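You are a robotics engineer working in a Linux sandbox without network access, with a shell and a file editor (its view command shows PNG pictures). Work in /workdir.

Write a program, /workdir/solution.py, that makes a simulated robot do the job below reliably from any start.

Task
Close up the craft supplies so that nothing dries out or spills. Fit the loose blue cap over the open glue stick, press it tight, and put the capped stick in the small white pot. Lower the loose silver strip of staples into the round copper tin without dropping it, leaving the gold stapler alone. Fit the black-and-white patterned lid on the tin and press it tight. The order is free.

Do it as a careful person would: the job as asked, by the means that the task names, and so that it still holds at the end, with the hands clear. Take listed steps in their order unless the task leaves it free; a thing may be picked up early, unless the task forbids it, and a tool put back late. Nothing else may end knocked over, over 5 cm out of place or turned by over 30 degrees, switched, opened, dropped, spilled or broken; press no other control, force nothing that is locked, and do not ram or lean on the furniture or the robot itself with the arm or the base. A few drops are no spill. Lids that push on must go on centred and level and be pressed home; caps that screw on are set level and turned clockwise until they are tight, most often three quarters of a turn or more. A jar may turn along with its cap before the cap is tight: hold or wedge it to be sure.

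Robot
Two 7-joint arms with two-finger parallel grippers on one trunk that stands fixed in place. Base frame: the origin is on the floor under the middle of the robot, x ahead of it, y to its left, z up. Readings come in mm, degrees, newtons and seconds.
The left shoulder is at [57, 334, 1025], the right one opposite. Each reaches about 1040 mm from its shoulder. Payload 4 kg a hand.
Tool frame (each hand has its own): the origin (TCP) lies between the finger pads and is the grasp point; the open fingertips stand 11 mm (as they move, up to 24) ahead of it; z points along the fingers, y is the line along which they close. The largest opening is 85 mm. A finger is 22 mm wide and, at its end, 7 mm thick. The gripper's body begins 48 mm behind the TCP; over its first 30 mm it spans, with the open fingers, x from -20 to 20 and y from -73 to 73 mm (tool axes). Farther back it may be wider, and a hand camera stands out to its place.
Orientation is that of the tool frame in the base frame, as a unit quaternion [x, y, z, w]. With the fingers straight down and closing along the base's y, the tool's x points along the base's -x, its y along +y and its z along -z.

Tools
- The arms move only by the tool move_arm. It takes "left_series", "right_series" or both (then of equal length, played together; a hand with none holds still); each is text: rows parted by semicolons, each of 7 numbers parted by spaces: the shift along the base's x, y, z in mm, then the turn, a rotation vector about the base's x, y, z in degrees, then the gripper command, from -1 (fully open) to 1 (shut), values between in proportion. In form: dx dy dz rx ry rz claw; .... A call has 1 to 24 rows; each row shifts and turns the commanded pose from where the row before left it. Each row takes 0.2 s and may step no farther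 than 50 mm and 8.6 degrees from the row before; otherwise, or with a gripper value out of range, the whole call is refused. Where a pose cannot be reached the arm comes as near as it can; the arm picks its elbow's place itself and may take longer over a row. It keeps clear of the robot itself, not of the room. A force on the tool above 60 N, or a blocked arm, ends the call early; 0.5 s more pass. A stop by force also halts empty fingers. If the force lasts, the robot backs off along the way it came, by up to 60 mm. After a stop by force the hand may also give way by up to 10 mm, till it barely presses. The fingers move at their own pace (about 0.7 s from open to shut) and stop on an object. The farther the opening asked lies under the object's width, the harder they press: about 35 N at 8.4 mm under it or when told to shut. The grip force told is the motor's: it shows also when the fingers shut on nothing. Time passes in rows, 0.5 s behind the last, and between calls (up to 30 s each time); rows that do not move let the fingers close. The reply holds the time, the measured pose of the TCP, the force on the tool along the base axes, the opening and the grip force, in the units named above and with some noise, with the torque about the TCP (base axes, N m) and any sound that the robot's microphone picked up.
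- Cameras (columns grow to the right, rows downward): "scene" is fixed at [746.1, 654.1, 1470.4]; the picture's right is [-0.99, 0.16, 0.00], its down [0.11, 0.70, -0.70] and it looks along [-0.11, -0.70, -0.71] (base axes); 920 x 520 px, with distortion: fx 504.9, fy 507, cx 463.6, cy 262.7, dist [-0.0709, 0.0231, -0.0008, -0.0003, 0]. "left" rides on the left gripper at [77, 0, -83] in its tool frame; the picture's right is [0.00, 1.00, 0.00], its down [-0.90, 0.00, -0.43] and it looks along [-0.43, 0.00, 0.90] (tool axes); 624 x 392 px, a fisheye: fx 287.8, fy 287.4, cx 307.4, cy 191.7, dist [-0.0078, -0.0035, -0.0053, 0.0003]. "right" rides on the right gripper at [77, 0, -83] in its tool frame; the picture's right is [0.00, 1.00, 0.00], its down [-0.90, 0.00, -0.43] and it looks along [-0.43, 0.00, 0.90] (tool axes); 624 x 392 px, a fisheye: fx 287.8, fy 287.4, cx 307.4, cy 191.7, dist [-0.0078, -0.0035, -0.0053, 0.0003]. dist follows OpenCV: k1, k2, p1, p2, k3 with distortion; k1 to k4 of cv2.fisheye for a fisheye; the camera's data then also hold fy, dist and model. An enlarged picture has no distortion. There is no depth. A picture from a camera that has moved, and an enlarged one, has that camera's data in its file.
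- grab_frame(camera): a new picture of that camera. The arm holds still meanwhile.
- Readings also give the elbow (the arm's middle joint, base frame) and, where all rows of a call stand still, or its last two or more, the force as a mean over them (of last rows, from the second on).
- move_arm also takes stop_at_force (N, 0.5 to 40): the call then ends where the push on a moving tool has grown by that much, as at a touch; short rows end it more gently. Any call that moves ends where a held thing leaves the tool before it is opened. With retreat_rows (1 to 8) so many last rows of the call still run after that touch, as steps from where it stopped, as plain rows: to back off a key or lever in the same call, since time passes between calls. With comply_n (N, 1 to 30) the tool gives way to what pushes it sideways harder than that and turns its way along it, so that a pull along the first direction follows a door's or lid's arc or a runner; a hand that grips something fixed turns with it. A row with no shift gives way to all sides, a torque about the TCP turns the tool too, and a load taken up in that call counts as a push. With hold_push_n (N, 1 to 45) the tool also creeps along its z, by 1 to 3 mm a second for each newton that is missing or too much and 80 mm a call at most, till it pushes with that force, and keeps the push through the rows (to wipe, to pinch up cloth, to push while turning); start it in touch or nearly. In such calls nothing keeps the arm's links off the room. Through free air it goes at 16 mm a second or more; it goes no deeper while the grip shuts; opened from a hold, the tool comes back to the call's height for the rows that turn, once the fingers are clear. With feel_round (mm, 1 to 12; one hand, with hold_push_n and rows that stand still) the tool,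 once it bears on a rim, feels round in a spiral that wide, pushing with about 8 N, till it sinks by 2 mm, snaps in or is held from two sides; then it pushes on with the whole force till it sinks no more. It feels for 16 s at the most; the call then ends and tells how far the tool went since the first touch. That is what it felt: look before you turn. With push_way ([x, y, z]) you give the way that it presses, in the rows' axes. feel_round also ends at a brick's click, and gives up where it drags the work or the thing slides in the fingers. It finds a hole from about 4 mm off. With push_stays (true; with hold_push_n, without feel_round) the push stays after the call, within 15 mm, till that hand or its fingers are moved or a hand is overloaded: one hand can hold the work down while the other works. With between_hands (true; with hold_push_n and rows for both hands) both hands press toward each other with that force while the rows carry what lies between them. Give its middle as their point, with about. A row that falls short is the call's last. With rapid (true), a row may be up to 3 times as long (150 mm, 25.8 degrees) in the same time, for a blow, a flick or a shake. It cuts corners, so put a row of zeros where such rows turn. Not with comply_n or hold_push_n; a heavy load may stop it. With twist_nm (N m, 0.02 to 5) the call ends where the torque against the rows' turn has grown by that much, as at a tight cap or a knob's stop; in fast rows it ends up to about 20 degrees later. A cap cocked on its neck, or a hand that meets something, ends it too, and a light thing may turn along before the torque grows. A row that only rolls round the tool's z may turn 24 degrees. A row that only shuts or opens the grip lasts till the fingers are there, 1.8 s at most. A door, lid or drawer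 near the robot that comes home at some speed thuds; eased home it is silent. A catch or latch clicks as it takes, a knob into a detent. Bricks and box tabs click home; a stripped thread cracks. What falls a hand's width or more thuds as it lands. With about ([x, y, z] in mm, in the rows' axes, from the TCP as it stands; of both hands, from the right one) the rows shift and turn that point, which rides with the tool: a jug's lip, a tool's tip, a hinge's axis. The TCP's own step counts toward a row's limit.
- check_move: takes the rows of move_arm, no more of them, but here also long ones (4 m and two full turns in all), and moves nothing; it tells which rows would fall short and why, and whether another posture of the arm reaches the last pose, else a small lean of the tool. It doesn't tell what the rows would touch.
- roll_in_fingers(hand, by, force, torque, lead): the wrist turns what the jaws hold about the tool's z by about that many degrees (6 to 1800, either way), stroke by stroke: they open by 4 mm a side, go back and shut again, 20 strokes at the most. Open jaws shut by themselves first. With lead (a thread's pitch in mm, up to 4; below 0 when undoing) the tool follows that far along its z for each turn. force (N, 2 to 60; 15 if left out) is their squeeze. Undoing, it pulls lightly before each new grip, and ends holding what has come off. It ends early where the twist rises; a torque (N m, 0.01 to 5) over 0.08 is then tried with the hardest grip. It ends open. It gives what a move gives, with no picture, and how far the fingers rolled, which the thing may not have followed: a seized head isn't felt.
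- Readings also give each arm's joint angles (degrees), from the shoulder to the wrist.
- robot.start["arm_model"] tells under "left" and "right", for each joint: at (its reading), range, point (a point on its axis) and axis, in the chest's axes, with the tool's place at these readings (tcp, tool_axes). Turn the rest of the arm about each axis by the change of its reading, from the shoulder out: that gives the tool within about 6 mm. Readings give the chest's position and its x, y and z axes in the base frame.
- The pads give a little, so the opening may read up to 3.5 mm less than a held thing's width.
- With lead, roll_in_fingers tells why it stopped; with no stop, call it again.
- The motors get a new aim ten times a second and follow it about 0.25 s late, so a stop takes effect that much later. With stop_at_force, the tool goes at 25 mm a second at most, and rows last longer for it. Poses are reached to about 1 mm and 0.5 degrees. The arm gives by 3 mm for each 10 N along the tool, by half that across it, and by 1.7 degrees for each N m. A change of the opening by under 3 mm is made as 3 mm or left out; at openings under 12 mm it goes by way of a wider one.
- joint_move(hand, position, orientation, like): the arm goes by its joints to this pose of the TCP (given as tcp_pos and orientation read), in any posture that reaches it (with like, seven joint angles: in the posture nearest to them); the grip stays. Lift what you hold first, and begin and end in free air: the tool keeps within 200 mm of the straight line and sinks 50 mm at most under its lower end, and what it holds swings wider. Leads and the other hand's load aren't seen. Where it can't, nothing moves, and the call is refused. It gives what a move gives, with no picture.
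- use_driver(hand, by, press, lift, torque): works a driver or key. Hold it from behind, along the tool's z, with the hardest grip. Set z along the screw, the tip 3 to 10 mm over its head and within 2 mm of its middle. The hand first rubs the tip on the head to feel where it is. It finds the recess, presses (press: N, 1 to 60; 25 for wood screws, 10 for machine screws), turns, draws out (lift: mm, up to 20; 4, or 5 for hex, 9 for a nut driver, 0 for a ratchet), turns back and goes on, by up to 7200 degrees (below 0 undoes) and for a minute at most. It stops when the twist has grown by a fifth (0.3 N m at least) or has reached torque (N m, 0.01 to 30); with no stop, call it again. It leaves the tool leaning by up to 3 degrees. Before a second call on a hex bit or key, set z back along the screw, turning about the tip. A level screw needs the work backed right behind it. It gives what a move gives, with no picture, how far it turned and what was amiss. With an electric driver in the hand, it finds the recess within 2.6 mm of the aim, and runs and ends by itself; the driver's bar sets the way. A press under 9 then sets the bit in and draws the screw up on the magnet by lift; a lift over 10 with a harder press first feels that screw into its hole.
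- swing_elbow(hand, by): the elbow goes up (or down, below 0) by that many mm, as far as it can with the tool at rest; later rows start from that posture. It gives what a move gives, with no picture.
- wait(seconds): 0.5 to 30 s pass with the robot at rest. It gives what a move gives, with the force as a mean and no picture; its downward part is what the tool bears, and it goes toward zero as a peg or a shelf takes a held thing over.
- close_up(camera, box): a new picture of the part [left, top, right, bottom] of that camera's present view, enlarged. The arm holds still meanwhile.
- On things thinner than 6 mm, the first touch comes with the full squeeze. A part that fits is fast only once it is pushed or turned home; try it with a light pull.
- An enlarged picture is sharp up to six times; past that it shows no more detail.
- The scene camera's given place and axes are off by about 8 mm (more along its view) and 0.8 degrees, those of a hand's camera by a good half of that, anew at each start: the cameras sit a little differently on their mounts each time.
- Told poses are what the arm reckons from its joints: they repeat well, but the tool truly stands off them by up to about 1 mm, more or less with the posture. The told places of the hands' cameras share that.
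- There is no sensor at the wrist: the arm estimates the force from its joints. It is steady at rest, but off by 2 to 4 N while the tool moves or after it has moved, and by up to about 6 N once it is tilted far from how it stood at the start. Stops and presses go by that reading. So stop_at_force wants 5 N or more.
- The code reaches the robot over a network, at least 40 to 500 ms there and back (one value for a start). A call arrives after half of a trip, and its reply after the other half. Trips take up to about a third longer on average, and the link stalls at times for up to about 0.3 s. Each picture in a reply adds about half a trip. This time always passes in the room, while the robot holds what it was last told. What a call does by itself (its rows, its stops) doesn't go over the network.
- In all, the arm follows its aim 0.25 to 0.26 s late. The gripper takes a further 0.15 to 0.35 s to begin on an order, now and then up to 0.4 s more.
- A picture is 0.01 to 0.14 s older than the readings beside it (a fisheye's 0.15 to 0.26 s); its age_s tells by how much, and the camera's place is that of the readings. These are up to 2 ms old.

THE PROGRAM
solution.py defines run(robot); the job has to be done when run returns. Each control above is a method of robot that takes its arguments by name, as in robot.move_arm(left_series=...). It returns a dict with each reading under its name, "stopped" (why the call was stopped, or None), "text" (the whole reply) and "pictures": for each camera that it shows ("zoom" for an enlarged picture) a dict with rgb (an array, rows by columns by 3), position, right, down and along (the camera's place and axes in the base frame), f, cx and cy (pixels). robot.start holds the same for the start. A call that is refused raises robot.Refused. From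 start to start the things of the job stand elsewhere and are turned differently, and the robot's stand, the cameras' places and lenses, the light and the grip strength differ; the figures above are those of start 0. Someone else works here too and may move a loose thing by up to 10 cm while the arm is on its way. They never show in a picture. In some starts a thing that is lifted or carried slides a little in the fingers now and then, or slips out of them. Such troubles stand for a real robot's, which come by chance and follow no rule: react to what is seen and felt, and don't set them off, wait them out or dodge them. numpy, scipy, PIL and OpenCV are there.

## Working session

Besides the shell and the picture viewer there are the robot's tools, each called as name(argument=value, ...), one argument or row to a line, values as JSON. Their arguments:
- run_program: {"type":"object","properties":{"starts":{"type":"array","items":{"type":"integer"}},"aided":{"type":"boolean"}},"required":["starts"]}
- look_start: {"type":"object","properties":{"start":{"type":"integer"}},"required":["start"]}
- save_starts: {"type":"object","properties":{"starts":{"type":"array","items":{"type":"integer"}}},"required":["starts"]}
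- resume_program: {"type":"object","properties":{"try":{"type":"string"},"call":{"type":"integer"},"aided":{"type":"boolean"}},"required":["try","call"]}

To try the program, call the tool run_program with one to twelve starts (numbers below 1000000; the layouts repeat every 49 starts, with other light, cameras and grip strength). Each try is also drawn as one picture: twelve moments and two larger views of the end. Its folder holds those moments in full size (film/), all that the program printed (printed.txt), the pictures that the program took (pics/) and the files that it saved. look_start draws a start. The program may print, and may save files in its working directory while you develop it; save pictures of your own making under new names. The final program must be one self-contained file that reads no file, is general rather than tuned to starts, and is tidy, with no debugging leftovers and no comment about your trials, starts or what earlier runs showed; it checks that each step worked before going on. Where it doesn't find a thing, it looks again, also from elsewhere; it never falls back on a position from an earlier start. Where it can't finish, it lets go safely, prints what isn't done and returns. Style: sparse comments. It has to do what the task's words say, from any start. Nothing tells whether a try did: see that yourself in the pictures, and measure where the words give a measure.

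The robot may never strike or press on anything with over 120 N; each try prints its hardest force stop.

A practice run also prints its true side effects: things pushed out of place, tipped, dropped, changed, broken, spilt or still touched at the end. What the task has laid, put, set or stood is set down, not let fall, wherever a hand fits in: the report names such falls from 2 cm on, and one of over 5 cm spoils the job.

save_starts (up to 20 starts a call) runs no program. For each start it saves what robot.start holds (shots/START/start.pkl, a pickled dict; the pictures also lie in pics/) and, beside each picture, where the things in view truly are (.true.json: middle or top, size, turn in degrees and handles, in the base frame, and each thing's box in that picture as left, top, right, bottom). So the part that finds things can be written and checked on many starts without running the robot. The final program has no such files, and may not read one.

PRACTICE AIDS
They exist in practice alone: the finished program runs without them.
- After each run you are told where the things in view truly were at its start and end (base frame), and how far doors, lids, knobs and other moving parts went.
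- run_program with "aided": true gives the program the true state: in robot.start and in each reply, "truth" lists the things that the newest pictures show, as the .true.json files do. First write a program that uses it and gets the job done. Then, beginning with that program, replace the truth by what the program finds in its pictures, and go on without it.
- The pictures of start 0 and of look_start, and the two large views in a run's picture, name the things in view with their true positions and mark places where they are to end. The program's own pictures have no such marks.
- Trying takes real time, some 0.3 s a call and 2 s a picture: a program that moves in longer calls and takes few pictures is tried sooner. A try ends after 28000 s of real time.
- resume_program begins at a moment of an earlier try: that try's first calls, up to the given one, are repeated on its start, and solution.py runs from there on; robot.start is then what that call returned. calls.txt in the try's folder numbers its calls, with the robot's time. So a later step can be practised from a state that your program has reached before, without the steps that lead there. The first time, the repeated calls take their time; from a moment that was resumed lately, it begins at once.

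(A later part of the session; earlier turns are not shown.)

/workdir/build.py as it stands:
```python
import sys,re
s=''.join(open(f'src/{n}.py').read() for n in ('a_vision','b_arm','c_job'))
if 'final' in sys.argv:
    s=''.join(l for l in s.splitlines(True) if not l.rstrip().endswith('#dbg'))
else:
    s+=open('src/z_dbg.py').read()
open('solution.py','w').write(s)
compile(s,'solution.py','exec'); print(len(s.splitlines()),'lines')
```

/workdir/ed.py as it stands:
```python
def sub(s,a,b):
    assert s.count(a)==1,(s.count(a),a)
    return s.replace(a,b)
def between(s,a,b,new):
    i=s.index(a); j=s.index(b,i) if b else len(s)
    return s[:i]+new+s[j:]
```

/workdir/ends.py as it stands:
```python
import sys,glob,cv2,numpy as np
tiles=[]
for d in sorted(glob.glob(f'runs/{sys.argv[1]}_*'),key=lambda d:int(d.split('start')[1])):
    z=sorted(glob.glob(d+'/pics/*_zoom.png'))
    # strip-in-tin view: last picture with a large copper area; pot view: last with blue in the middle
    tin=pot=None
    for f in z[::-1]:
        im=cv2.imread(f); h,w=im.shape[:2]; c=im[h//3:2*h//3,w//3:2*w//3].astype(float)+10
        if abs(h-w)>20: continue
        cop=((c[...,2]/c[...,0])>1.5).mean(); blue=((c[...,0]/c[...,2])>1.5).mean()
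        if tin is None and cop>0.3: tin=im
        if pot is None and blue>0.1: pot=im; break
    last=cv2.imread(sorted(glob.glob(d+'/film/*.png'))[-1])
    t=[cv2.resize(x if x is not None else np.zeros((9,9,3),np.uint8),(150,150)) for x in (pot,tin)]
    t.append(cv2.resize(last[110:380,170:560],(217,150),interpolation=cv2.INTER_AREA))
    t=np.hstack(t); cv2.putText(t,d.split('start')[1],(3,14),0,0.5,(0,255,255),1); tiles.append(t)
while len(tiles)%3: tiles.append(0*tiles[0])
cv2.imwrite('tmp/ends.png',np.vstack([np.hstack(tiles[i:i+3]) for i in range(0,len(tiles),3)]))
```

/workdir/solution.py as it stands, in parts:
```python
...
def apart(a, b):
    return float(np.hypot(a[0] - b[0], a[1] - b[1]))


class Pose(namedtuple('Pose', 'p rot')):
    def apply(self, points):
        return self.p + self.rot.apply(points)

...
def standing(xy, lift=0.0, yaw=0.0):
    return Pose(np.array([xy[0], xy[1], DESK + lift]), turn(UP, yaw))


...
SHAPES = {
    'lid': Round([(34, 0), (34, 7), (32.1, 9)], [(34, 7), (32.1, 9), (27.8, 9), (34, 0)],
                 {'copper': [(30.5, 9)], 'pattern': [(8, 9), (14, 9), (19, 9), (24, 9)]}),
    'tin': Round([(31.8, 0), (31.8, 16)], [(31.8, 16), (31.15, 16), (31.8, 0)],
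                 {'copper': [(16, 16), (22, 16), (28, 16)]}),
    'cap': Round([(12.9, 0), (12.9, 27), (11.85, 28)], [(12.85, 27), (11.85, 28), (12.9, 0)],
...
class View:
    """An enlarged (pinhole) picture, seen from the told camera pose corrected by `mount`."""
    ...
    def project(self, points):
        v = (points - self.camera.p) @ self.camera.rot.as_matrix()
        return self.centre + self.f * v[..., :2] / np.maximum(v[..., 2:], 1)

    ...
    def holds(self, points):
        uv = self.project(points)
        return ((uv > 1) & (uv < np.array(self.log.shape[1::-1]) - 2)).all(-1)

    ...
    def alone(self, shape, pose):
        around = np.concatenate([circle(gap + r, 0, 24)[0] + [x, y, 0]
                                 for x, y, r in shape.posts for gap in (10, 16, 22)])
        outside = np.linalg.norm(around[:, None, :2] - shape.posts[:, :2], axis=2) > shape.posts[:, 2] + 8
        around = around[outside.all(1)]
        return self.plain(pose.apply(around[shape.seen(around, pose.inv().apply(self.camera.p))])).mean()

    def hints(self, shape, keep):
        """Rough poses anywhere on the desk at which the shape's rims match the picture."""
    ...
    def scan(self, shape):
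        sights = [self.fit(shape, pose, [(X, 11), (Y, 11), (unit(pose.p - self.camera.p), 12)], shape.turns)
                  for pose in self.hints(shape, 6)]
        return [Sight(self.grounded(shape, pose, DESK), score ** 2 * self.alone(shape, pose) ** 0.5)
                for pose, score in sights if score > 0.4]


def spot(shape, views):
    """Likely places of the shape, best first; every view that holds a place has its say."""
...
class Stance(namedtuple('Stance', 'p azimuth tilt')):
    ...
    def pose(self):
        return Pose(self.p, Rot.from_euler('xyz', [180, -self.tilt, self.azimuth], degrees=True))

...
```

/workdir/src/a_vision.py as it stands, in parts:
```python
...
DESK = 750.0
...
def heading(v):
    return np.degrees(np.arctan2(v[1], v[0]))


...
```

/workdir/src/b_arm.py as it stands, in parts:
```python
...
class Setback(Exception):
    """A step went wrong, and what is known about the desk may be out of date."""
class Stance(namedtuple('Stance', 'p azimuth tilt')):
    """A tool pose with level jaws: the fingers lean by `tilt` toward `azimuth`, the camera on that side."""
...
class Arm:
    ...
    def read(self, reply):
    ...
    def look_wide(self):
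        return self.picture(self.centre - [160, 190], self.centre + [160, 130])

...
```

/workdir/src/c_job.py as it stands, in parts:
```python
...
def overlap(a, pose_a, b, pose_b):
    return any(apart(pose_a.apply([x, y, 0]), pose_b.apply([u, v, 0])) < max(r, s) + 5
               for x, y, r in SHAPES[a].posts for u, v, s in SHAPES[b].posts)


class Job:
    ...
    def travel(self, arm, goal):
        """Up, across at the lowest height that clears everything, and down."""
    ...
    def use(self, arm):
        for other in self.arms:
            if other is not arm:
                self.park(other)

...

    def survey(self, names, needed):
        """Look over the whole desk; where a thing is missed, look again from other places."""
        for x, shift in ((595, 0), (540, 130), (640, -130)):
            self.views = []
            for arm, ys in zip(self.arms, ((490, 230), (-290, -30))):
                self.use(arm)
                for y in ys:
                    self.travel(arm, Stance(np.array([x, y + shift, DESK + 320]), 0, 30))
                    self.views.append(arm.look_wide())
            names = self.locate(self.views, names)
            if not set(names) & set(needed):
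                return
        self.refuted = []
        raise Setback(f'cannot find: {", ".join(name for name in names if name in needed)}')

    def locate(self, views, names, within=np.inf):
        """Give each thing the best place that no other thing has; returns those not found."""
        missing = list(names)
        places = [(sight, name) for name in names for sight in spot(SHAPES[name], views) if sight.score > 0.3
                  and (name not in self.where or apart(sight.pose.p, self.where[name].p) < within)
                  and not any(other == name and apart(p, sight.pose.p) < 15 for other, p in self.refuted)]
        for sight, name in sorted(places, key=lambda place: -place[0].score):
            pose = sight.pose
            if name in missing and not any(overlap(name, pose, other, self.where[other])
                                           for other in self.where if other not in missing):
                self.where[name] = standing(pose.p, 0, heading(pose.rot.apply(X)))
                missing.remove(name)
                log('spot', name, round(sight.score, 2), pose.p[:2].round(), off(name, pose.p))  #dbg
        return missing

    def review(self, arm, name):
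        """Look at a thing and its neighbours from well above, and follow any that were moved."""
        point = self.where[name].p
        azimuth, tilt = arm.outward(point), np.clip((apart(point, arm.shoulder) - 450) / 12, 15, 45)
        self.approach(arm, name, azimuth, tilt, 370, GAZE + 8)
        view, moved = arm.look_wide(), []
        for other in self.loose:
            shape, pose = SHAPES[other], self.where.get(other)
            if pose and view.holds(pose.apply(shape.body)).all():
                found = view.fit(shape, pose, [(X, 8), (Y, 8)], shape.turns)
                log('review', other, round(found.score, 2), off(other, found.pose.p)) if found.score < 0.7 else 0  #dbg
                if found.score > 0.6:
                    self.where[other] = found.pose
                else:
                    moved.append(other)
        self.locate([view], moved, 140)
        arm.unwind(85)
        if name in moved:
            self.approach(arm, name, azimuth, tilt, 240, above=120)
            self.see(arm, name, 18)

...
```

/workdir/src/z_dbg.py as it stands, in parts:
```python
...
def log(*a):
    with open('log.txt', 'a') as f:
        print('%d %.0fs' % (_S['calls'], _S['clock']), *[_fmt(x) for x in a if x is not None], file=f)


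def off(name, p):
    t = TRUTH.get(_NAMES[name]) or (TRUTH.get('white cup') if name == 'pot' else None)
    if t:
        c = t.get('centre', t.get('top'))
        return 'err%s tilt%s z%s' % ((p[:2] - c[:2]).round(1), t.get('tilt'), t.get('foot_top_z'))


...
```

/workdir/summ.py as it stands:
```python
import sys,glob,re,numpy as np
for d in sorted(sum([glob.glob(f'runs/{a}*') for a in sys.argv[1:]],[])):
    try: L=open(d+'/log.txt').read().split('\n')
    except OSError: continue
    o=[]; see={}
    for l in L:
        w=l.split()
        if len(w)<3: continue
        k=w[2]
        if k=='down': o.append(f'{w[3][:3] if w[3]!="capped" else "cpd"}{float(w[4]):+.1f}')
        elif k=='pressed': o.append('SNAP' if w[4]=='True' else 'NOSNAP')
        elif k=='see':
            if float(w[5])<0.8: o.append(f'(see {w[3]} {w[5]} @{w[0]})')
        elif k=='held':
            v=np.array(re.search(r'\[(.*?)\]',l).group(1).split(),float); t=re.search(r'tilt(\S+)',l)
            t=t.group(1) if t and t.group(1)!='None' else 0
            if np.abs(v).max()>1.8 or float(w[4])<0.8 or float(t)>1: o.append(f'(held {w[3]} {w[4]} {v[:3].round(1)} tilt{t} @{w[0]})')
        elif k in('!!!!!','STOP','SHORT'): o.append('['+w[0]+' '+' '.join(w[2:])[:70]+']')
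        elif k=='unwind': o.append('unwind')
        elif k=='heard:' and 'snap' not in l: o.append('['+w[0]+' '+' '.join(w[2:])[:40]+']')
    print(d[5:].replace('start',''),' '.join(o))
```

run_program(
  starts=[786618,521743,311366,787346,773454,297511,106224,426033,51410,588943,663807,43726],
)

```text
start 786618: the program ran to its end; ended at 404 s after 295 calls; force stops 0; side effects: none; picture: runs/041_start786618/film.png
truly, at the start (base frame, mm): glue stick middle [730.0, -349.0, 790.0], turned -37.0 degrees; white cup top [830.0, -65.0, 754.0], turned -35.0 degrees; staple strip middle [720.0, -28.0, 753.0], turned -89.0 degrees; copper tin top [709.0, 194.0, 751.0], turned -25.0 degrees; round copper tin middle [709.0, 194.0, 758.0], turned -25.0 degrees; glue cap middle [780.0, -190.0, 764.0], turned -90.0 degrees; patterned tin lid middle [660.0, 59.0, 754.0], turned -90.0 degrees; small white pot middle [830.0, -65.0, 785.0], turned -35.0 degrees
truly, at the end (base frame, mm): glue stick middle [828.0, -67.0, 794.0], turned -15.0 degrees; white cup top [830.0, -65.0, 754.0], turned -35.0 degrees; staple strip middle [710.0, 194.0, 757.0], turned -12.0 degrees; copper tin top [710.0, 193.0, 751.0], turned -24.0 degrees; round copper tin middle [710.0, 193.0, 758.0], turned -24.0 degrees; patterned tin lid middle [710.0, 193.0, 765.0], turned -73.0 degrees
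truly, parts that move: bead page marker turns from -100 (shut) to 100 (open) degrees: 0.4 at the start, 0.4 to 0.4 on the way, 0.4 at the end; bead page marker turns from -100 (shut) to 100 (open) degrees: 0.4 at the start, 0.4 to 0.4 on the way, 0.4 at the end; journal front cover turns from 0 (shut) to 180 (open) degrees: 180 at the start, 180 to 180 on the way, 180 at the end; squared page turns from 0 (shut) to 180 (open) degrees: 180 at the start, 180 to 180 on the way, 180 at the end; bead page marker turns from -100 (shut) to 100 (open) degrees: 0.4 at the start, 0.4 to 0.4 on the way, 0.4 at the end
Done: cap the glue stick and put it in the pot.
Done: put the staples in the tin and close it.

start 521743: the program ran to its end; ended at 453 s after 298 calls; force stops 0; side effects: none; picture: runs/041_start521743/film.png
truly, at the start (base frame, mm): glue stick middle [693.0, 8.0, 790.0], turned 33.0 degrees; white cup top [729.0, 180.0, 754.0], turned 64.0 degrees; staple strip middle [853.0, 17.0, 753.0], turned -151.0 degrees; copper tin top [641.0, 410.0, 751.0], turned 56.0 degrees; round copper tin middle [641.0, 410.0, 758.0], turned 56.0 degrees; patterned tin lid middle [660.0, 291.0, 754.0], turned -90.0 degrees; small white pot middle [729.0, 180.0, 785.0], turned 64.0 degrees; glue cap middle [780.0, -140.0, 764.0], turned -90.0 degrees
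truly, at the end (base frame, mm): glue stick middle [729.0, 180.0, 794.0], turned 45.0 degrees; white cup top [729.0, 180.0, 754.0], turned 64.0 degrees; copper tin top [642.0, 411.0, 751.0], turned 56.0 degrees; round copper tin middle [642.0, 411.0, 758.0], turned 56.0 degrees; patterned tin lid middle [642.0, 411.0, 765.0], turned -79.0 degrees; glue cap middle [729.0, 180.0, 833.0], turned -64.0 degrees
truly, parts that move: bead page marker turns from -100 (shut) to 100 (open) degrees: 0.4 at the start, 0.4 to 0.4 on the way, 0.4 at the end; bead page marker turns from -100 (shut) to 100 (open) degrees: 0.4 at the start, 0.4 to 0.4 on the way, 0.4 at the end; squared page turns from 0 (shut) to 180 (open) degrees: 180 at the start, 180 to 180 on the way, 180 at the end
Done: cap the glue stick and put it in the pot.
the strip is not where it was
Done: put the staples in the tin and close it.

start 311366: the program ran to its end; ended at 420 s after 270 calls; force stops 0; side effects: none; picture: runs/041_start311366/film.png
truly, at the start (base frame, mm): glue stick middle [592.0, 188.0, 790.0], turned -157.0 degrees; white cup top [795.0, 91.0, 754.0], turned -62.0 degrees; staple strip middle [647.0, 97.0, 753.0], turned -29.0 degrees; copper tin top [784.0, 206.0, 751.0], turned -126.0 degrees; round copper tin middle [784.0, 206.0, 758.0], turned -126.0 degrees; glue cap middle [730.0, -190.0, 764.0], turned -90.0 degrees; patterned tin lid middle [610.0, 268.0, 754.0], turned -90.0 degrees
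truly, at the end (base frame, mm): glue stick middle [794.0, 92.0, 794.0], turned -160.0 degrees; white cup top [795.0, 91.0, 754.0], turned -63.0 degrees; staple strip middle [786.0, 206.0, 757.0], turned -9.0 degrees; copper tin top [786.0, 205.0, 751.0], turned -125.0 degrees; round copper tin middle [786.0, 205.0, 758.0], turned -125.0 degrees
truly, parts that move: bead page marker turns from -100 (shut) to 100 (open) degrees: 0.4 at the start, 0.4 to 0.4 on the way, 0.4 at the end; bead page marker turns from -100 (shut) to 100 (open) degrees: 0.4 at the start, 0.4 to 0.4 on the way, 0.4 at the end; squared page turns from 0 (shut) to 180 (open) degrees: 180 at the start, 180 to 180 on the way, 180 at the end; journal front cover turns from 0 (shut) to 180 (open) degrees: 180 at the start, 180 to 180 on the way, 180 at the end; bead page marker turns from -100 (shut) to 100 (open) degrees: 0.4 at the start, 0.4 to 0.4 on the way, 0.4 at the end
Done: cap the glue stick and put it in the pot.
Done: put the staples in the tin and close it.

start 787346: the program ran to its end; ended at 341 s after 264 calls; force stops 0; side effects: none; picture: runs/041_start787346/film.png
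truly, at the start (base frame, mm): glue stick middle [817.0, -414.0, 790.0], turned -105.0 degrees; white cup top [835.0, -44.0, 754.0], turned 63.0 degrees; staple strip middle [754.0, -276.0, 753.0], turned -174.0 degrees; copper tin top [779.0, 220.0, 751.0], turned -93.0 degrees; round copper tin middle [779.0, 220.0, 758.0], turned -93.0 degrees; patterned tin lid middle [660.0, 11.0, 754.0], turned -90.0 degrees
truly, at the end (base frame, mm): glue stick middle [834.0, -44.0, 794.0], turned -78.0 degrees; white cup top [835.0, -44.0, 754.0], turned 63.0 degrees; staple strip middle [781.0, 219.0, 757.0], turned -142.0 degrees; copper tin top [781.0, 219.0, 751.0], turned -92.0 degrees; round copper tin middle [781.0, 219.0, 758.0], turned -92.0 degrees
truly, parts that move: bead page marker turns from -100 (shut) to 100 (open) degrees: 0.4 at the start, 0.4 to 0.4 on the way, 0.4 at the end; bead page marker turns from -100 (shut) to 100 (open) degrees: 0.4 at the start, 0.4 to 0.4 on the way, 0.4 at the end; checked page turns from 0 (shut) to 180 (open) degrees: -0 at the start, -0 to -0 on the way, -0 at the end; tea-stained page turns from 0 (shut) to 180 (open) degrees: -0 at the start, -0 to -0 on the way, -0 at the end; journal front cover turns from 0 (shut) to 180 (open) degrees: 180 at the start, 180 to 180 on the way, 180 at the end; squared page turns from 0 (shut) to 180 (open) degrees: 180 at the start, 180 to 180 on the way, 180 at the end; bead page marker turns from -100 (shut) to 100 (open) degrees: 0.4 at the start, 0.4 to 0.4 on the way, 0.4 at the end
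Done: cap the glue stick and put it in the pot.
Done: put the staples in the tin and close it.

start 773454: the program ran to its end; ended at 324 s after 261 calls; force stops 0; side effects: none; picture: runs/041_start773454/film.png
truly, at the start (base frame, mm): glue stick middle [712.0, 106.0, 790.0], turned 92.0 degrees; white cup top [806.0, 184.0, 754.0], turned -156.0 degrees; staple strip middle [837.0, 298.0, 753.0], turned 108.0 degrees; copper tin top [732.0, 576.0, 751.0], turned 167.0 degrees; round copper tin middle [732.0, 576.0, 758.0], turned 167.0 degrees; patterned tin lid middle [660.0, 354.0, 754.0], turned -90.0 degrees
truly, at the end (base frame, mm): glue stick middle [807.0, 184.0, 794.0], turned 100.0 degrees; white cup top [806.0, 184.0, 754.0], turned -156.0 degrees; copper tin top [733.0, 576.0, 751.0], turned 167.0 degrees; round copper tin middle [733.0, 576.0, 758.0], turned 167.0 degrees; patterned tin lid middle [733.0, 576.0, 765.0], turned -72.0 degrees
truly, parts that move: stapler arm turns from 0 (shut) to 7 (open) degrees: -0 at the start, -0 to -0 on the way, -0 at the end; squared page turns from 0 (shut) to 180 (open) degrees: 180 at the start, 180 to 180 on the way, 180 at the end; journal front cover turns from 0 (shut) to 180 (open) degrees: 180 at the start, 180 to 180 on the way, 180 at the end; bead page marker turns from -100 (shut) to 100 (open) degrees: 0.4 at the start, 0.4 to 0.4 on the way, 0.4 at the end; bead page marker turns from -100 (shut) to 100 (open) degrees: 0.4 at the start, 0.4 to 0.4 on the way, 0.4 at the end
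Done: cap the glue stick and put it in the pot.
Done: put the staples in the tin and close it.

start 297511: the program ran to its end; ended at 368 s after 268 calls; force stops 0; side effects: none; picture: runs/041_start297511/film.png
truly, at the start (base frame, mm): glue stick middle [673.0, -131.0, 790.0], turned 123.0 degrees; white cup top [908.0, -36.0, 754.0], turned 125.0 degrees; staple strip middle [662.0, 151.0, 753.0], turned -82.0 degrees; copper tin top [824.0, 420.0, 751.0], turned 72.0 degrees; round copper tin middle [824.0, 420.0, 758.0], turned 72.0 degrees; patterned tin lid middle [710.0, 251.0, 754.0], turned -90.0 degrees
truly, at the end (base frame, mm): glue stick middle [907.0, -37.0, 794.0], turned 124.0 degrees; white cup top [908.0, -36.0, 754.0], turned 125.0 degrees; staple strip middle [824.0, 419.0, 757.0], turned 7.0 degrees; copper tin top [824.0, 419.0, 751.0], turned 72.0 degrees; round copper tin middle [824.0, 419.0, 758.0], turned 72.0 degrees
truly, parts that move: bead page marker turns from -100 (shut) to 100 (open) degrees: 0.4 at the start, 0.4 to 0.4 on the way, 0.4 at the end; bead page marker turns from -100 (shut) to 100 (open) degrees: 0.4 at the start, 0.4 to 0.4 on the way, 0.4 at the end; bead page marker turns from -100 (shut) to 100 (open) degrees: 0.4 at the start, 0.4 to 0.4 on the way, 0.4 at the end
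Done: cap the glue stick and put it in the pot.
Done: put the staples in the tin and close it.

start 106224: the program ran to its end; ended at 335 s after 267 calls; force stops 0; side effects: none; picture: runs/041_start106224/film.png
truly, at the start (base frame, mm): glue stick middle [563.0, 85.0, 790.0], turned -57.0 degrees; white cup top [768.0, 144.0, 754.0], turned -43.0 degrees; staple strip middle [613.0, 128.0, 753.0], turned -101.0 degrees; copper tin top [629.0, 540.0, 751.0], turned 177.0 degrees; round copper tin middle [629.0, 540.0, 758.0], turned 177.0 degrees; patterned tin lid middle [610.0, 325.0, 754.0], turned -90.0 degrees
truly, at the end (base frame, mm): glue stick middle [768.0, 144.0, 794.0], turned -46.0 degrees; white cup top [768.0, 144.0, 754.0], turned -43.0 degrees; staple strip middle [629.0, 539.0, 757.0], turned 19.0 degrees; copper tin top [630.0, 540.0, 751.0], turned 177.0 degrees; round copper tin middle [630.0, 540.0, 758.0], turned 177.0 degrees; patterned tin lid middle [630.0, 540.0, 765.0], turned -70.0 degrees
truly, parts that move: bead page marker turns from -100 (shut) to 100 (open) degrees: 0.4 at the start, 0.4 to 0.4 on the way, 0.4 at the end; bead page marker turns from -100 (shut) to 100 (open) degrees: 0.4 at the start, 0.4 to 0.4 on the way, 0.4 at the end; squared page turns from 0 (shut) to 180 (open) degrees: 180 at the start, 180 to 180 on the way, 180 at the end; journal front cover turns from 0 (shut) to 180 (open) degrees: 180 at the start, 180 to 180 on the way, 180 at the end
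Done: cap the glue stick and put it in the pot.
Done: put the staples in the tin and close it.

start 426033: the program ran to its end; ended at 860 s after 477 calls; force stops 0; side effects: none; picture: runs/041_start426033/film.png
truly, at the start (base frame, mm): glue stick middle [691.0, -290.0, 790.0], turned 114.0 degrees; white cup top [720.0, -47.0, 754.0], turned 57.0 degrees; staple strip middle [650.0, 140.0, 753.0], turned 78.0 degrees; copper tin top [615.0, -70.0, 751.0], turned 26.0 degrees; round copper tin middle [615.0, -70.0, 758.0], turned 26.0 degrees; patterned tin lid middle [610.0, 58.0, 754.0], turned -90.0 degrees; glue cap middle [730.0, -240.0, 764.0], turned -90.0 degrees; small white pot middle [720.0, -47.0, 785.0], turned 57.0 degrees
truly, at the end (base frame, mm): glue stick middle [720.0, -45.0, 794.0], turned 134.0 degrees; white cup top [720.0, -47.0, 754.0], turned 57.0 degrees; staple strip middle [616.0, -69.0, 757.0], turned 22.0 degrees; copper tin top [618.0, -71.0, 751.0], turned 28.0 degrees; round copper tin middle [618.0, -71.0, 758.0], turned 28.0 degrees
truly, parts that move: bead page marker turns from -100 (shut) to 100 (open) degrees: 0.4 at the start, 0.4 to 0.4 on the way, 0.4 at the end; bead page marker turns from -100 (shut) to 100 (open) degrees: 0.4 at the start, 0.4 to 0.4 on the way, 0.4 at the end; squared page turns from 0 (shut) to 180 (open) degrees: 180 at the start, 180 to 180 on the way, 180 at the end
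cannot find: stick
cannot find: stick
cannot find: stick
Done: cap the glue stick and put it in the pot.
the strip is not where it was
the strip is not where it was
Done: put the staples in the tin and close it.

start 51410: the program ran to its end; ended at 479 s after 331 calls; force stops 0; side effects: none; picture: runs/041_start51410/film.png
truly, at the start (base frame, mm): glue stick middle [640.0, -208.0, 790.0], turned -31.0 degrees; white cup top [805.0, -95.0, 754.0], turned 46.0 degrees; staple strip middle [712.0, 171.0, 753.0], turned -65.0 degrees; copper tin top [840.0, 174.0, 751.0], turned 148.0 degrees; round copper tin middle [840.0, 174.0, 758.0], turned 148.0 degrees
truly, at the end (base frame, mm): glue stick middle [806.0, -95.0, 794.0], turned -25.0 degrees; white cup top [805.0, -95.0, 754.0], turned 46.0 degrees; staple strip middle [841.0, 173.0, 757.0], turned 168.0 degrees; copper tin top [840.0, 174.0, 751.0], turned 148.0 degrees; round copper tin middle [840.0, 174.0, 758.0], turned 148.0 degrees
truly, parts that move: bead page marker turns from -100 (shut) to 100 (open) degrees: 0.4 at the start, 0.4 to 0.4 on the way, 0.4 at the end; bead page marker turns from -100 (shut) to 100 (open) degrees: 0.4 at the start, 0.4 to 0.4 on the way, 0.4 at the end; squared page turns from 0 (shut) to 180 (open) degrees: 180 at the start, 180 to 180 on the way, 180 at the end; journal front cover turns from 0 (shut) to 180 (open) degrees: 180 at the start, 180 to 180 on the way, 180 at the end
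Done: cap the glue stick and put it in the pot.
the strip is not where it was
Done: put the staples in the tin and close it.

start 588943: the program ran to its end; ended at 336 s after 261 calls; force stops 0; side effects: none; picture: runs/041_start588943/film.png
truly, at the start (base frame, mm): glue stick middle [598.0, 82.0, 790.0], turned -4.0 degrees; white cup top [650.0, -52.0, 754.0], turned 95.0 degrees; staple strip middle [634.0, 200.0, 753.0], turned 4.0 degrees; copper tin top [621.0, 471.0, 751.0], turned -120.0 degrees; round copper tin middle [621.0, 471.0, 758.0], turned -120.0 degrees; patterned tin lid middle [610.0, 264.0, 754.0], turned -90.0 degrees
truly, at the end (base frame, mm): glue stick middle [649.0, -52.0, 794.0], turned -16.0 degrees; white cup top [650.0, -52.0, 754.0], turned 95.0 degrees; staple strip middle [623.0, 469.0, 757.0], turned 15.0 degrees; copper tin top [622.0, 470.0, 751.0], turned -120.0 degrees; round copper tin middle [622.0, 470.0, 758.0], turned -120.0 degrees; patterned tin lid middle [622.0, 470.0, 765.0], turned -69.0 degrees
truly, parts that move: bead page marker turns from -100 (shut) to 100 (open) degrees: 0.4 at the start, 0.4 to 0.4 on the way, 0.4 at the end; bead page marker turns from -100 (shut) to 100 (open) degrees: 0.4 at the start, 0.4 to 0.4 on the way, 0.4 at the end; bead page marker turns from -100 (shut) to 100 (open) degrees: 0.4 at the start, 0.4 to 0.4 on the way, 0.4 at the end
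Done: cap the glue stick and put it in the pot.
Done: put the staples in the tin and close it.

start 663807: the program ran to its end; ended at 345 s after 266 calls; force stops 0; side effects: none; picture: runs/041_start663807/film.png
truly, at the start (base frame, mm): glue stick middle [722.0, -97.0, 790.0], turned 109.0 degrees; white cup top [817.0, 105.0, 754.0], turned -51.0 degrees; staple strip middle [764.0, -39.0, 753.0], turned -114.0 degrees; copper tin top [704.0, 445.0, 751.0], turned -22.0 degrees; round copper tin middle [704.0, 445.0, 758.0], turned -22.0 degrees
truly, at the end (base frame, mm): glue stick middle [816.0, 106.0, 794.0], turned 125.0 degrees; white cup top [817.0, 105.0, 754.0], turned -51.0 degrees; copper tin top [706.0, 444.0, 751.0], turned -23.0 degrees; round copper tin middle [706.0, 444.0, 758.0], turned -23.0 degrees; patterned tin lid middle [706.0, 444.0, 765.0], turned -72.0 degrees
truly, parts that move: bead page marker turns from -100 (shut) to 100 (open) degrees: 0.4 at the start, 0.4 to 0.4 on the way, 0.4 at the end; bead page marker turns from -100 (shut) to 100 (open) degrees: 0.4 at the start, 0.4 to 0.4 on the way, 0.4 at the end; bead page marker turns from -100 (shut) to 100 (open) degrees: 0.4 at the start, 0.4 to 0.4 on the way, 0.4 at the end; squared page turns from 0 (shut) to 180 (open) degrees: 180 at the start, 180 to 180 on the way, 180 at the end; journal front cover turns from 0 (shut) to 180 (open) degrees: 180 at the start, 180 to 180 on the way, 180 at the end
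Done: cap the glue stick and put it in the pot.
Done: put the staples in the tin and close it.

start 43726: the program ran to its end; ended at 326 s after 251 calls; force stops 0; side effects: none; picture: runs/041_start43726/film.png
truly, at the start (base frame, mm): glue stick middle [710.0, -83.0, 790.0], turned -86.0 degrees; white cup top [634.0, -105.0, 754.0], turned -113.0 degrees; staple strip middle [586.0, 269.0, 753.0], turned 170.0 degrees; copper tin top [682.0, 292.0, 751.0], turned 101.0 degrees; round copper tin middle [682.0, 292.0, 758.0], turned 101.0 degrees; patterned tin lid middle [610.0, 147.0, 754.0], turned -90.0 degrees
truly, at the end (base frame, mm): glue stick middle [633.0, -105.0, 794.0], turned -90.0 degrees; white cup top [634.0, -105.0, 754.0], turned -113.0 degrees; staple strip middle [683.0, 291.0, 757.0], turned 175.0 degrees; copper tin top [683.0, 291.0, 751.0], turned 99.0 degrees; round copper tin middle [683.0, 291.0, 758.0], turned 99.0 degrees; patterned tin lid middle [683.0, 291.0, 765.0], turned -75.0 degrees; glue cap middle [633.0, -105.0, 833.0], turned -133.0 degrees
truly, parts that move: bead page marker turns from -100 (shut) to 100 (open) degrees: 0.4 at the start, 0.4 to 0.4 on the way, 0.4 at the end; bead page marker turns from -100 (shut) to 100 (open) degrees: 0.4 at the start, 0.4 to 0.4 on the way, 0.4 at the end; bead page marker turns from -100 (shut) to 100 (open) degrees: 0.4 at the start, 0.4 to 0.4 on the way, 0.4 at the end; journal front cover turns from 0 (shut) to 180 (open) degrees: 180 at the start, 180 to 180 on the way, 180 at the end
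Done: cap the glue stick and put it in the pot.
Done: put the staples in the tin and close it.
```

```bash
cd /workdir && python3 ends.py 040 && cp tmp/ends.png tmp/e40.png && python3 ends.py 041 && python3 - <<'E'
import glob,json,cv2,numpy as np,importlib.util
a,b=cv2.imread('tmp/e40.png'),cv2.imread('tmp/ends.png'); cv2.imwrite('tmp/ends.png',cv2.resize(np.vstack([a,b]),None,fx=.85,fy=.85,interpolation=cv2.INTER_AREA))
sp=importlib.util.spec_from_file_location('s','solution.py'); S=importlib.util.module_from_spec(sp); sp.loader.exec_module(S)
d='runs/041_start426033'; sh=S.SHAPES['stick']; p=S.standing((691,-290)); tiles=[]
for f in sorted(glob.glob(d+'/pics/*_zoom.json')):
    j=json.load(open(f)); j['rgb']=cv2.imread(f[:-4]+'png')[...,::-1]
    v=S.View(j,S.Pose(0*S.UP,S.Rot.identity()))
    if j['position'][2]>1150 and v.holds(p.apply(sh.body)).all() and int(f.split('/')[-1][:3])<290:
        fit=v.fit(sh,p,[(S.X,12),(S.Y,12),(S.UP,12)])
        sc=[s for s in v.scan(sh) if S.apart(s.pose.p,p.p)<25]
        h=[round(S.apart(q.p,p.p)) for q in v.hints(sh,6)]
        print(f.split('/')[-1][:3],np.round(j['position']),'fit %.2f alone %.2f'%(fit.score,v.alone(sh,fit.pose)),'scan',[round(s.score,2) for s in sc],'hints',h)
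        u=v.project(p.p+40*S.UP).astype(int); im=cv2.copyMakeBorder(j['rgb'][...,::-1].copy(),80,80,80,80,0)
        tiles.append(cv2.resize(im[u[1]:u[1]+160,u[0]:u[0]+160],(260,260),interpolation=cv2.INTER_CUBIC))
cv2.imwrite('tmp/m.png',np.hstack(tiles[:5]))
E
```

```text
022 [ 621. -291. 1179.] fit 0.24 alone 0.86 scan [] hints [50, 274, 70, 232, 1, 82]
089 [ 621. -291. 1179.] fit 0.10 alone 0.85 scan [np.float64(0.22)] hints [50, 231, 274, 70, 82, 2]
106 [ 566. -162. 1180.] fit 0.97 alone 0.81 scan [np.float64(0.85)] hints [1, 27, 61, 232, 223, 67]
123 [ 666. -423. 1180.] fit 1.00 alone 0.86 scan [np.float64(0.93), np.float64(0.3)] hints [2, 41, 23, 20, 74, 278]
126 [ 666. -162. 1180.] fit 0.97 alone 0.80 scan [np.float64(0.83)] hints [68, 1, 26, 294, 234, 44]
139 [ 621. -293. 1180.] fit 0.16 alone 0.80 scan [] hints [51, 273, 232, 1, 70, 77]
142 [ 620.  -33. 1180.] fit 0.96 alone 0.83 scan [] hints [80, 20, 277, 288, 212, 384]
156 [ 566. -162. 1179.] fit 1.00 alone 0.79 scan [np.float64(0.89), np.float64(0.88)] hints [1, 14, 63, 65, 223, 231]
172 [ 666. -421. 1180.] fit 1.00 alone 0.88 scan [np.float64(0.94), np.float64(0.19)] hints [2, 42, 22, 73, 21, 226]
175 [ 666. -161. 1180.] fit 0.93 alone 0.82 scan [np.float64(0.78), np.float64(0.78)] hints [67, 1, 12, 27, 233, 295]
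187 [ 621. -291. 1180.] fit 0.48 alone 0.82 scan [np.float64(0.38)] hints [53, 78, 1, 274, 232, 70]
202 [ 567. -163. 1180.] fit 0.95 alone 0.81 scan [np.float64(0.82)] hints [1, 19, 62, 221, 67, 261]
218 [ 667. -422. 1181.] fit 1.00 alone 0.86 scan [np.float64(0.93), np.float64(0.25)] hints [2, 42, 20, 20, 72, 278]
221 [ 666. -162. 1181.] fit 0.97 alone 0.82 scan [np.float64(0.84)] hints [67, 2, 27, 233, 292, 64]
235 [ 621. -292. 1179.] fit 0.10 alone 0.85 scan [] hints [51, 1, 274, 70, 232, 76]
```

View /workdir/tmp/ends.png

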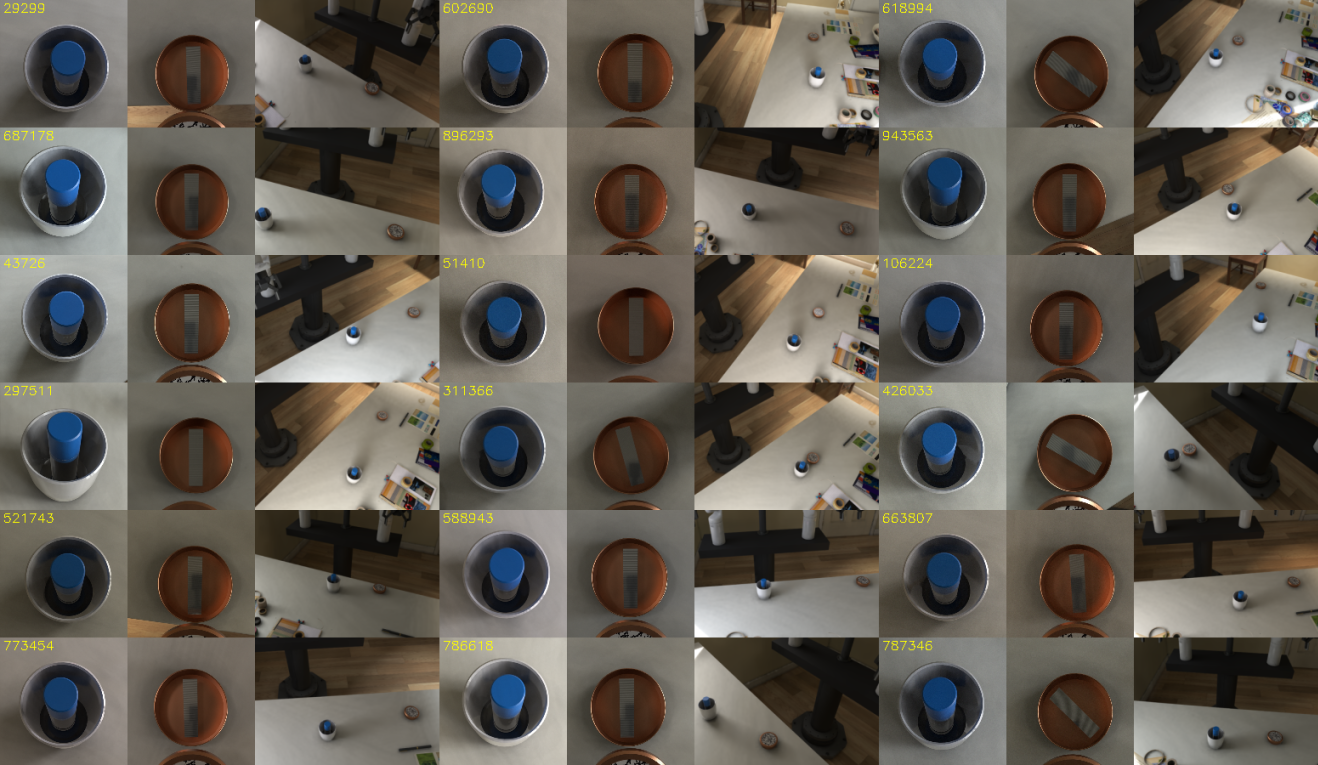

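View /workdir/tmp/m.png

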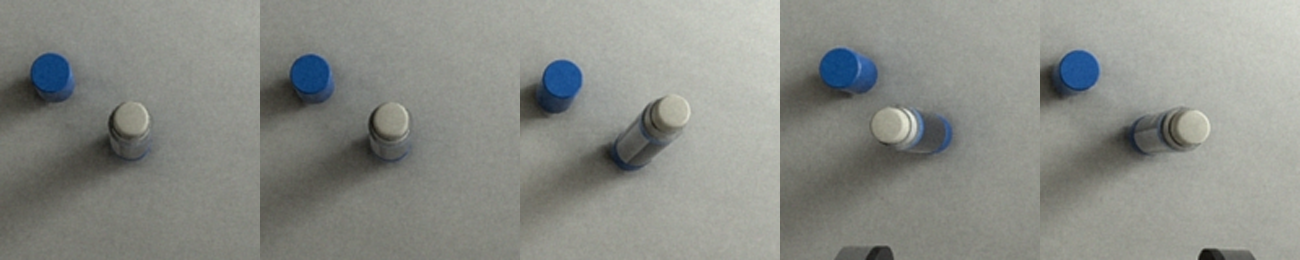

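```bash
cd /workdir && cat > t13.py <<'E'
import glob,json,cv2,numpy as np,importlib.util,sys
sp=importlib.util.spec_from_file_location('s','solution.py'); S=importlib.util.module_from_spec(sp); sp.loader.exec_module(S)
d='runs/041_start426033'; V=[]
for f in sorted(glob.glob(d+'/pics/*_zoom.json')):
    j=json.load(open(f)); j['rgb']=cv2.imread(f[:-4]+'png')[...,::-1]
    if abs(j['position'][2]-1180)<3 and abs(j['right'][0])<0.03: V.append((f.split('/')[-1][:3],S.View(j,S.Pose(0*S.UP,S.Rot.identity()))))
print([n for n,_ in V])
for k in (4,8,12):
    vs=[v for _,v in V[k:k+4]]; print([n for n,_ in V[k:k+4]])
    for name in ('lid','tin','cap','stick','pot','strip'):
        print('  ',name,[(tuple(s.pose.p[:2].round().astype(int).tolist()),round(float(s.score),2)) for s in S.spot(S.SHAPES[name],vs) if s.score>0.15])
E
python3 t13.py
```

```text
['013', '017', '022', '026', '079', '083', '089', '093', '098', '102', '106', '110', '115', '118', '123', '126', '131', '134', '139', '142', '148', '152', '156', '159', '164', '167', '172', '175', '179', '183', '187', '190', '195', '198', '202', '206', '210', '213', '218', '221', '227', '230', '235', '239', '353', '356', '361', '364', '386', '389', '393', '397']
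['079', '083', '089', '093']
   lid [((610, 59), 0.86)]
   tin [((615, -68), 0.9)]
   cap [((729, -240), 0.75), ((949, -249), 0.2), ((683, -268), 0.18)]
   stick [((688, -284), 0.47)]
   pot [((721, -47), 0.8), ((614, 47), 0.24), ((611, 91), 0.21), ((891, -165), 0.19)]
   strip [((692, -304), 0.36), ((972, 131), 0.31), ((710, -18), 0.28), ((645, 145), 0.24), ((739, 15), 0.23), ((1019, 219), 0.19), ((921, -178), 0.18)]
['098', '102', '106', '110']
   lid [((609, 60), 0.88)]
   tin [((615, -69), 0.9)]
   cap [((729, -239), 0.62), ((717, -215), 0.24), ((944, -241), 0.23)]
   stick [((690, -289), 0.82)]
   pot [((719, -47), 0.92), ((602, 70), 0.34), ((603, 27), 0.22), ((882, -179), 0.21)]
   strip [((646, 145), 0.95), ((710, -20), 0.23), ((923, -180), 0.22), ((844, 802), 0.2), ((711, -212), 0.19), ((864, 708), 0.18), ((893, 802), 0.18)]
['115', '118', '123', '126']
   lid [((608, 61), 0.68)]
   tin [((615, -68), 0.74)]
   cap [((731, -239), 0.72), ((951, -240), 0.21)]
   stick [((691, -293), 0.91)]
   pot [((717, -45), 0.88), ((616, 72), 0.42), ((891, -127), 0.21), ((616, 24), 0.19), ((898, -177), 0.17), ((897, -231), 0.17)]
   strip [((647, 145), 0.94), ((878, -367), 0.21), ((711, -25), 0.19)]
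```

```bash
cd /workdir && grep -h ' spot ' runs/02[789]_*/log.txt runs/03[02]_*/log.txt | python3 -c "
import sys,collections,numpy as np
d=collections.defaultdict(list)
for l in sys.stdin:
    w=l.split(); d[w[3]].append(float(w[4]))
for k,v in d.items(): print(k,len(v),np.percentile(v,[0,5,15,50]).round(2))
"; grep -n 'self.locate\|self.survey' src/c_job.py; cat t3.py | head -40
```

```text
lid 117 [0.35 0.77 0.8  0.84]
cap 97 [0.62 0.66 0.71 0.76]
tin 68 [0.67 0.68 0.81 0.86]
staples 68 [0.37 0.57 0.76 0.87]
pot 49 [0.73 0.76 0.79 0.85]
stick 52 [0.3  0.37 0.51 0.82]
potted 17 [0.66 0.68 0.74 0.77]
110:            names = self.locate(self.views, names)
146:        self.locate([view], moved, 140)
371:            self.locate([arm.look_wide()], [onto], 140)
563:            self.survey(COVERS, COVERS)
567:        self.survey(self.loose, needed)
import sys,time; sys.path.insert(0,'src')
from a_vision import *
import ds
from multiprocessing import Pool
cv2.setNumThreads(1)
I=Pose(np.zeros(3),Rot.identity())
names=sys.argv[1].split(',') if len(sys.argv)>1 and sys.argv[1]!='all' else list(ds.NAMES)
def one(a):
    tag,pics,T=a
    vs=[View(p,I) for p in pics]; t0=time.time(); out=[]
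    for n in names:
        c=spot(SHAPES[n],vs)
        if T[n] is None: out.append(f'{n} ?'); continue
        good=max([x.score for x in c if apart(x.pose.p,T[n])<22]+[0])
        bad=max([(round(float(x.score),2),tuple(x.pose.p[:2].astype(int).tolist())) for x in c if apart(x.pose.p,T[n])>=45]+[(0,)])
        out.append(f'{n[:3]} {good:.2f}'+(f'/{bad[0]:.2f}' if bad[0]>0.15 else '')+(f' {bad[1:]} !!!' if good<max(0.35,bad[0]+0.1) else ''))
    return '%s %.0fs '%(tag,time.time()-t0)+' | '.join(out)
if __name__=='__main__':
    S=[s for s in ds.surveys() if len(sys.argv)<3 or any(s[0].startswith(k) for k in sys.argv[2:])]
    with Pool(2) as p:
        for r in p.imap(one,S): print(r)
```

```bash
cd /workdir && cp -r src tmp/src_041 && python3 - <<'E'
from ed import *
s=open('src/c_job.py').read()
s=between(s,"    def survey(self, names, needed):","    def review(",'''    def survey(self, names, needed):
        """Look over the whole desk; where a thing is missed or faint, look again from other places."""
        candidates = []
        for x, shift in ((595, 0), (540, 130), (640, -130)):
            self.views = []
            for arm, ys in zip(self.arms, ((490, 230), (-290, -30))):
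                self.use(arm)
                for y in ys:
                    self.travel(arm, Stance(np.array([x, y + shift, DESK + 320]), 0, 30))
                    self.views.append(arm.look_wide())
            candidates += self.candidates(self.views, names)
            scores = self.assign(candidates, names)
            if all(scores.get(name, 0) > 0.6 for name in names):
                break
        missing = [name for name in names if name in needed and name not in scores]
        if missing:
            self.refuted = []
            raise Setback(f'cannot find: {", ".join(missing)}')

    def candidates(self, views, names):
        return [(sight, name) for name in names for sight in spot(SHAPES[name], views) if sight.score > 0.3
                and not any(other == name and apart(p, sight.pose.p) < 15 for other, p in self.refuted)]

    def assign(self, candidates, names):
        """Give each thing the best place that no other thing has; returns the scores of those placed."""
        scores = {}
        for (pose, score), name in sorted(candidates, key=lambda candidate: -candidate[0].score):
            placed = [other for other in self.where if other in scores or other not in names]
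            if name not in scores and not any(overlap(name, pose, other, self.where[other]) for other in placed):
                self.where[name], scores[name] = standing(pose.p, 0, heading(pose.rot.apply(X))), score
                log('spot', name, round(score, 2), pose.p[:2].round(), off(name, pose.p))  #dbg
        return scores

    def follow(self, view, names):
        """Find things again near where they last stood."""
        self.assign([(sight, name) for sight, name in self.candidates([view], names)
                     if apart(sight.pose.p, self.where[name].p) < 140], names)

''')
s=sub(s,"self.locate([view], moved, 140)","self.follow(view, moved)")
s=sub(s,"self.locate([arm.look_wide()], [onto], 140)","self.follow(arm.look_wide(), [onto])")
open('src/c_job.py','w').write(s)
E
python3 build.py
```

```text
1294 lines
```

run_program(
  starts=[426033,971627],
)

```text
start 426033: the program ran to its end; ended at 516 s after 308 calls; force stops 0; side effects: none; picture: runs/042_start426033/film.png
truly, at the start (base frame, mm): glue stick middle [691.0, -290.0, 790.0], turned 114.0 degrees; white cup top [720.0, -47.0, 754.0], turned 57.0 degrees; staple strip middle [650.0, 140.0, 753.0], turned 78.0 degrees; copper tin top [615.0, -70.0, 751.0], turned 26.0 degrees; round copper tin middle [615.0, -70.0, 758.0], turned 26.0 degrees; patterned tin lid middle [610.0, 58.0, 754.0], turned -90.0 degrees; glue cap middle [730.0, -240.0, 764.0], turned -90.0 degrees; small white pot middle [720.0, -47.0, 785.0], turned 57.0 degrees
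truly, at the end (base frame, mm): glue stick middle [720.0, -46.0, 794.0], turned 134.0 degrees; white cup top [720.0, -47.0, 754.0], turned 57.0 degrees; staple strip middle [618.0, -73.0, 757.0], turned 25.0 degrees; copper tin top [619.0, -73.0, 751.0], turned 26.0 degrees; round copper tin middle [619.0, -73.0, 758.0], turned 26.0 degrees
truly, parts that move: bead page marker turns from -100 (shut) to 100 (open) degrees: 0.4 at the start, 0.4 to 0.4 on the way, 0.4 at the end; bead page marker turns from -100 (shut) to 100 (open) degrees: 0.4 at the start, 0.4 to 0.4 on the way, 0.4 at the end; squared page turns from 0 (shut) to 180 (open) degrees: 180 at the start, 180 to 180 on the way, 180 at the end; bead page marker turns from -100 (shut) to 100 (open) degrees: 0.4 at the start, 0.4 to 0.4 on the way, 0.4 at the end; journal front cover turns from 0 (shut) to 180 (open) degrees: 180 at the start, 180 to 180 on the way, 180 at the end; checked page turns from 0 (shut) to 180 (open) degrees: -0 at the start, -0 to -0 on the way, -0 at the end
Done: cap the glue stick and put it in the pot.
the strip is not where it was
Done: put the staples in the tin and close it.

start 971627: the program ran to its end; ended at 342 s after 282 calls; force stops 0; side effects: none; picture: runs/042_start971627/film.png
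truly, at the start (base frame, mm): glue stick middle [737.0, 159.0, 790.0], turned -169.0 degrees; white cup top [714.0, -6.0, 754.0], turned 40.0 degrees; staple strip middle [855.0, 311.0, 753.0], turned -33.0 degrees; copper tin top [763.0, 301.0, 751.0], turned 29.0 degrees; round copper tin middle [763.0, 301.0, 758.0], turned 29.0 degrees; patterned tin lid middle [660.0, 319.0, 754.0], turned -90.0 degrees; small white pot middle [714.0, -6.0, 785.0], turned 40.0 degrees
truly, at the end (base frame, mm): glue stick middle [714.0, -5.0, 794.0], turned 177.0 degrees; white cup top [714.0, -6.0, 754.0], turned 40.0 degrees; staple strip middle [768.0, 298.0, 757.0], turned -3.0 degrees; copper tin top [767.0, 300.0, 751.0], turned 29.0 degrees; round copper tin middle [767.0, 300.0, 758.0], turned 29.0 degrees; patterned tin lid middle [767.0, 300.0, 765.0], turned -91.0 degrees
truly, parts that move: bead page marker turns from -100 (shut) to 100 (open) degrees: 0.4 at the start, 0.4 to 0.4 on the way, 0.4 at the end; bead page marker turns from -100 (shut) to 100 (open) degrees: 0.4 at the start, 0.4 to 0.4 on the way, 0.4 at the end; bead page marker turns from -100 (shut) to 100 (open) degrees: 0.4 at the start, 0.4 to 0.4 on the way, 0.4 at the end; squared page turns from 0 (shut) to 180 (open) degrees: 180 at the start, 180 to 180 on the way, 180 at the end; journal front cover turns from 0 (shut) to 180 (open) degrees: 180 at the start, 180 to 180 on the way, 180 at the end
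Done: cap the glue stick and put it in the pot.
Done: put the staples in the tin and close it.
```

```bash
cd /workdir && python3 summ.py 042; grep ' spot ' runs/042_start426033/log.txt | cut -c1-60 | tr '\n' ';'
```

```text
042_426033 (see lid 0.79 @32) unwind unwind (see stick 0.72 @109) cap-0.2 SNAP cpd-0.2 (see staples 0.23 @197) [197 !!!!! the staples is not where it was] (held staples 1.00 [ 2.2 -1.5 -0.2] tilt0 @245) sta-0.3 lid+2.1 SNAP
042_971627 unwind unwind cap+0.3 SNAP cpd+0.5 sta-0.4 (see lid 0.76 @212) lid+3.9 (see closed 0.75 @240) [258 STOP stopped in row 4 (left hand): the arm was blocked; the commanded ] NOSNAP (see closed 0.79 @264) SNAP
20 40s spot lid 0.86 [610.  59.];20 40s spot cap 0.77 [ 730. -240.];72 137s spot tin 0.90 [616. -69.];72 137s spot lid 0.85 [611.  58.];72 137s spot pot 0.83 [722. -47.];72 137s spot cap 0.73 [ 732. -240.];72 137s spot staples 0.40 [ 695. -306.];86 173s spot tin 0.90 [616. -69.];86 173s spot stick 0.88 [ 693. -290.];86 173s spot pot 0.87 [722. -48.];86 173s spot lid 0.85 [611.  58.];86 173s spot staples 0.83 [651. 142.];86 173s spot cap 0.73 [ 732. -240.];214 369s spot tin 0.90 [616. -69.];214 369s spot staples 0.89 [712. 117.];214 369s spot lid 0.86 [611.  58.];214 369s spot filled pot 0.76 [721. -49.];218 381s spot staples 0.45 [710. 112.];
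```

```bash
cd /workdir && python3 build.py final && cp solution.py tmp/final_043.py && awk 'length>120' solution.py | wc -l; grep -n '#dbg\|spy\|TRUTH\|[^._a-z]open(\|[^._a-z]log(' solution.py; python3 -c "
import random,glob
random.seed(11)
used={int(d.split('start')[1]) for d in glob.glob('runs/*start*')}
r=list(range(49)); random.shuffle(r)
n=[49*random.randrange(300,20000)+k for k in r]
assert not used&set(n)
for i in range(0,49,12): print(n[i:i+12])"
```

```text
1186 lines
0
[748983, 461290, 667838, 899802, 148312, 422509, 520965, 383435, 838202, 478782, 62460, 127462]
[918921, 187985, 657622, 187790, 481775, 635328, 121988, 41798, 15573, 357520, 351428, 98712]
[769333, 617583, 652825, 688718, 131977, 923860, 333435, 447885, 555613, 154600, 514362, 548721]
[39049, 673070, 204175, 230820, 410321, 176950, 32254, 110875, 761247, 796396, 300007, 912709]
[317205]
```

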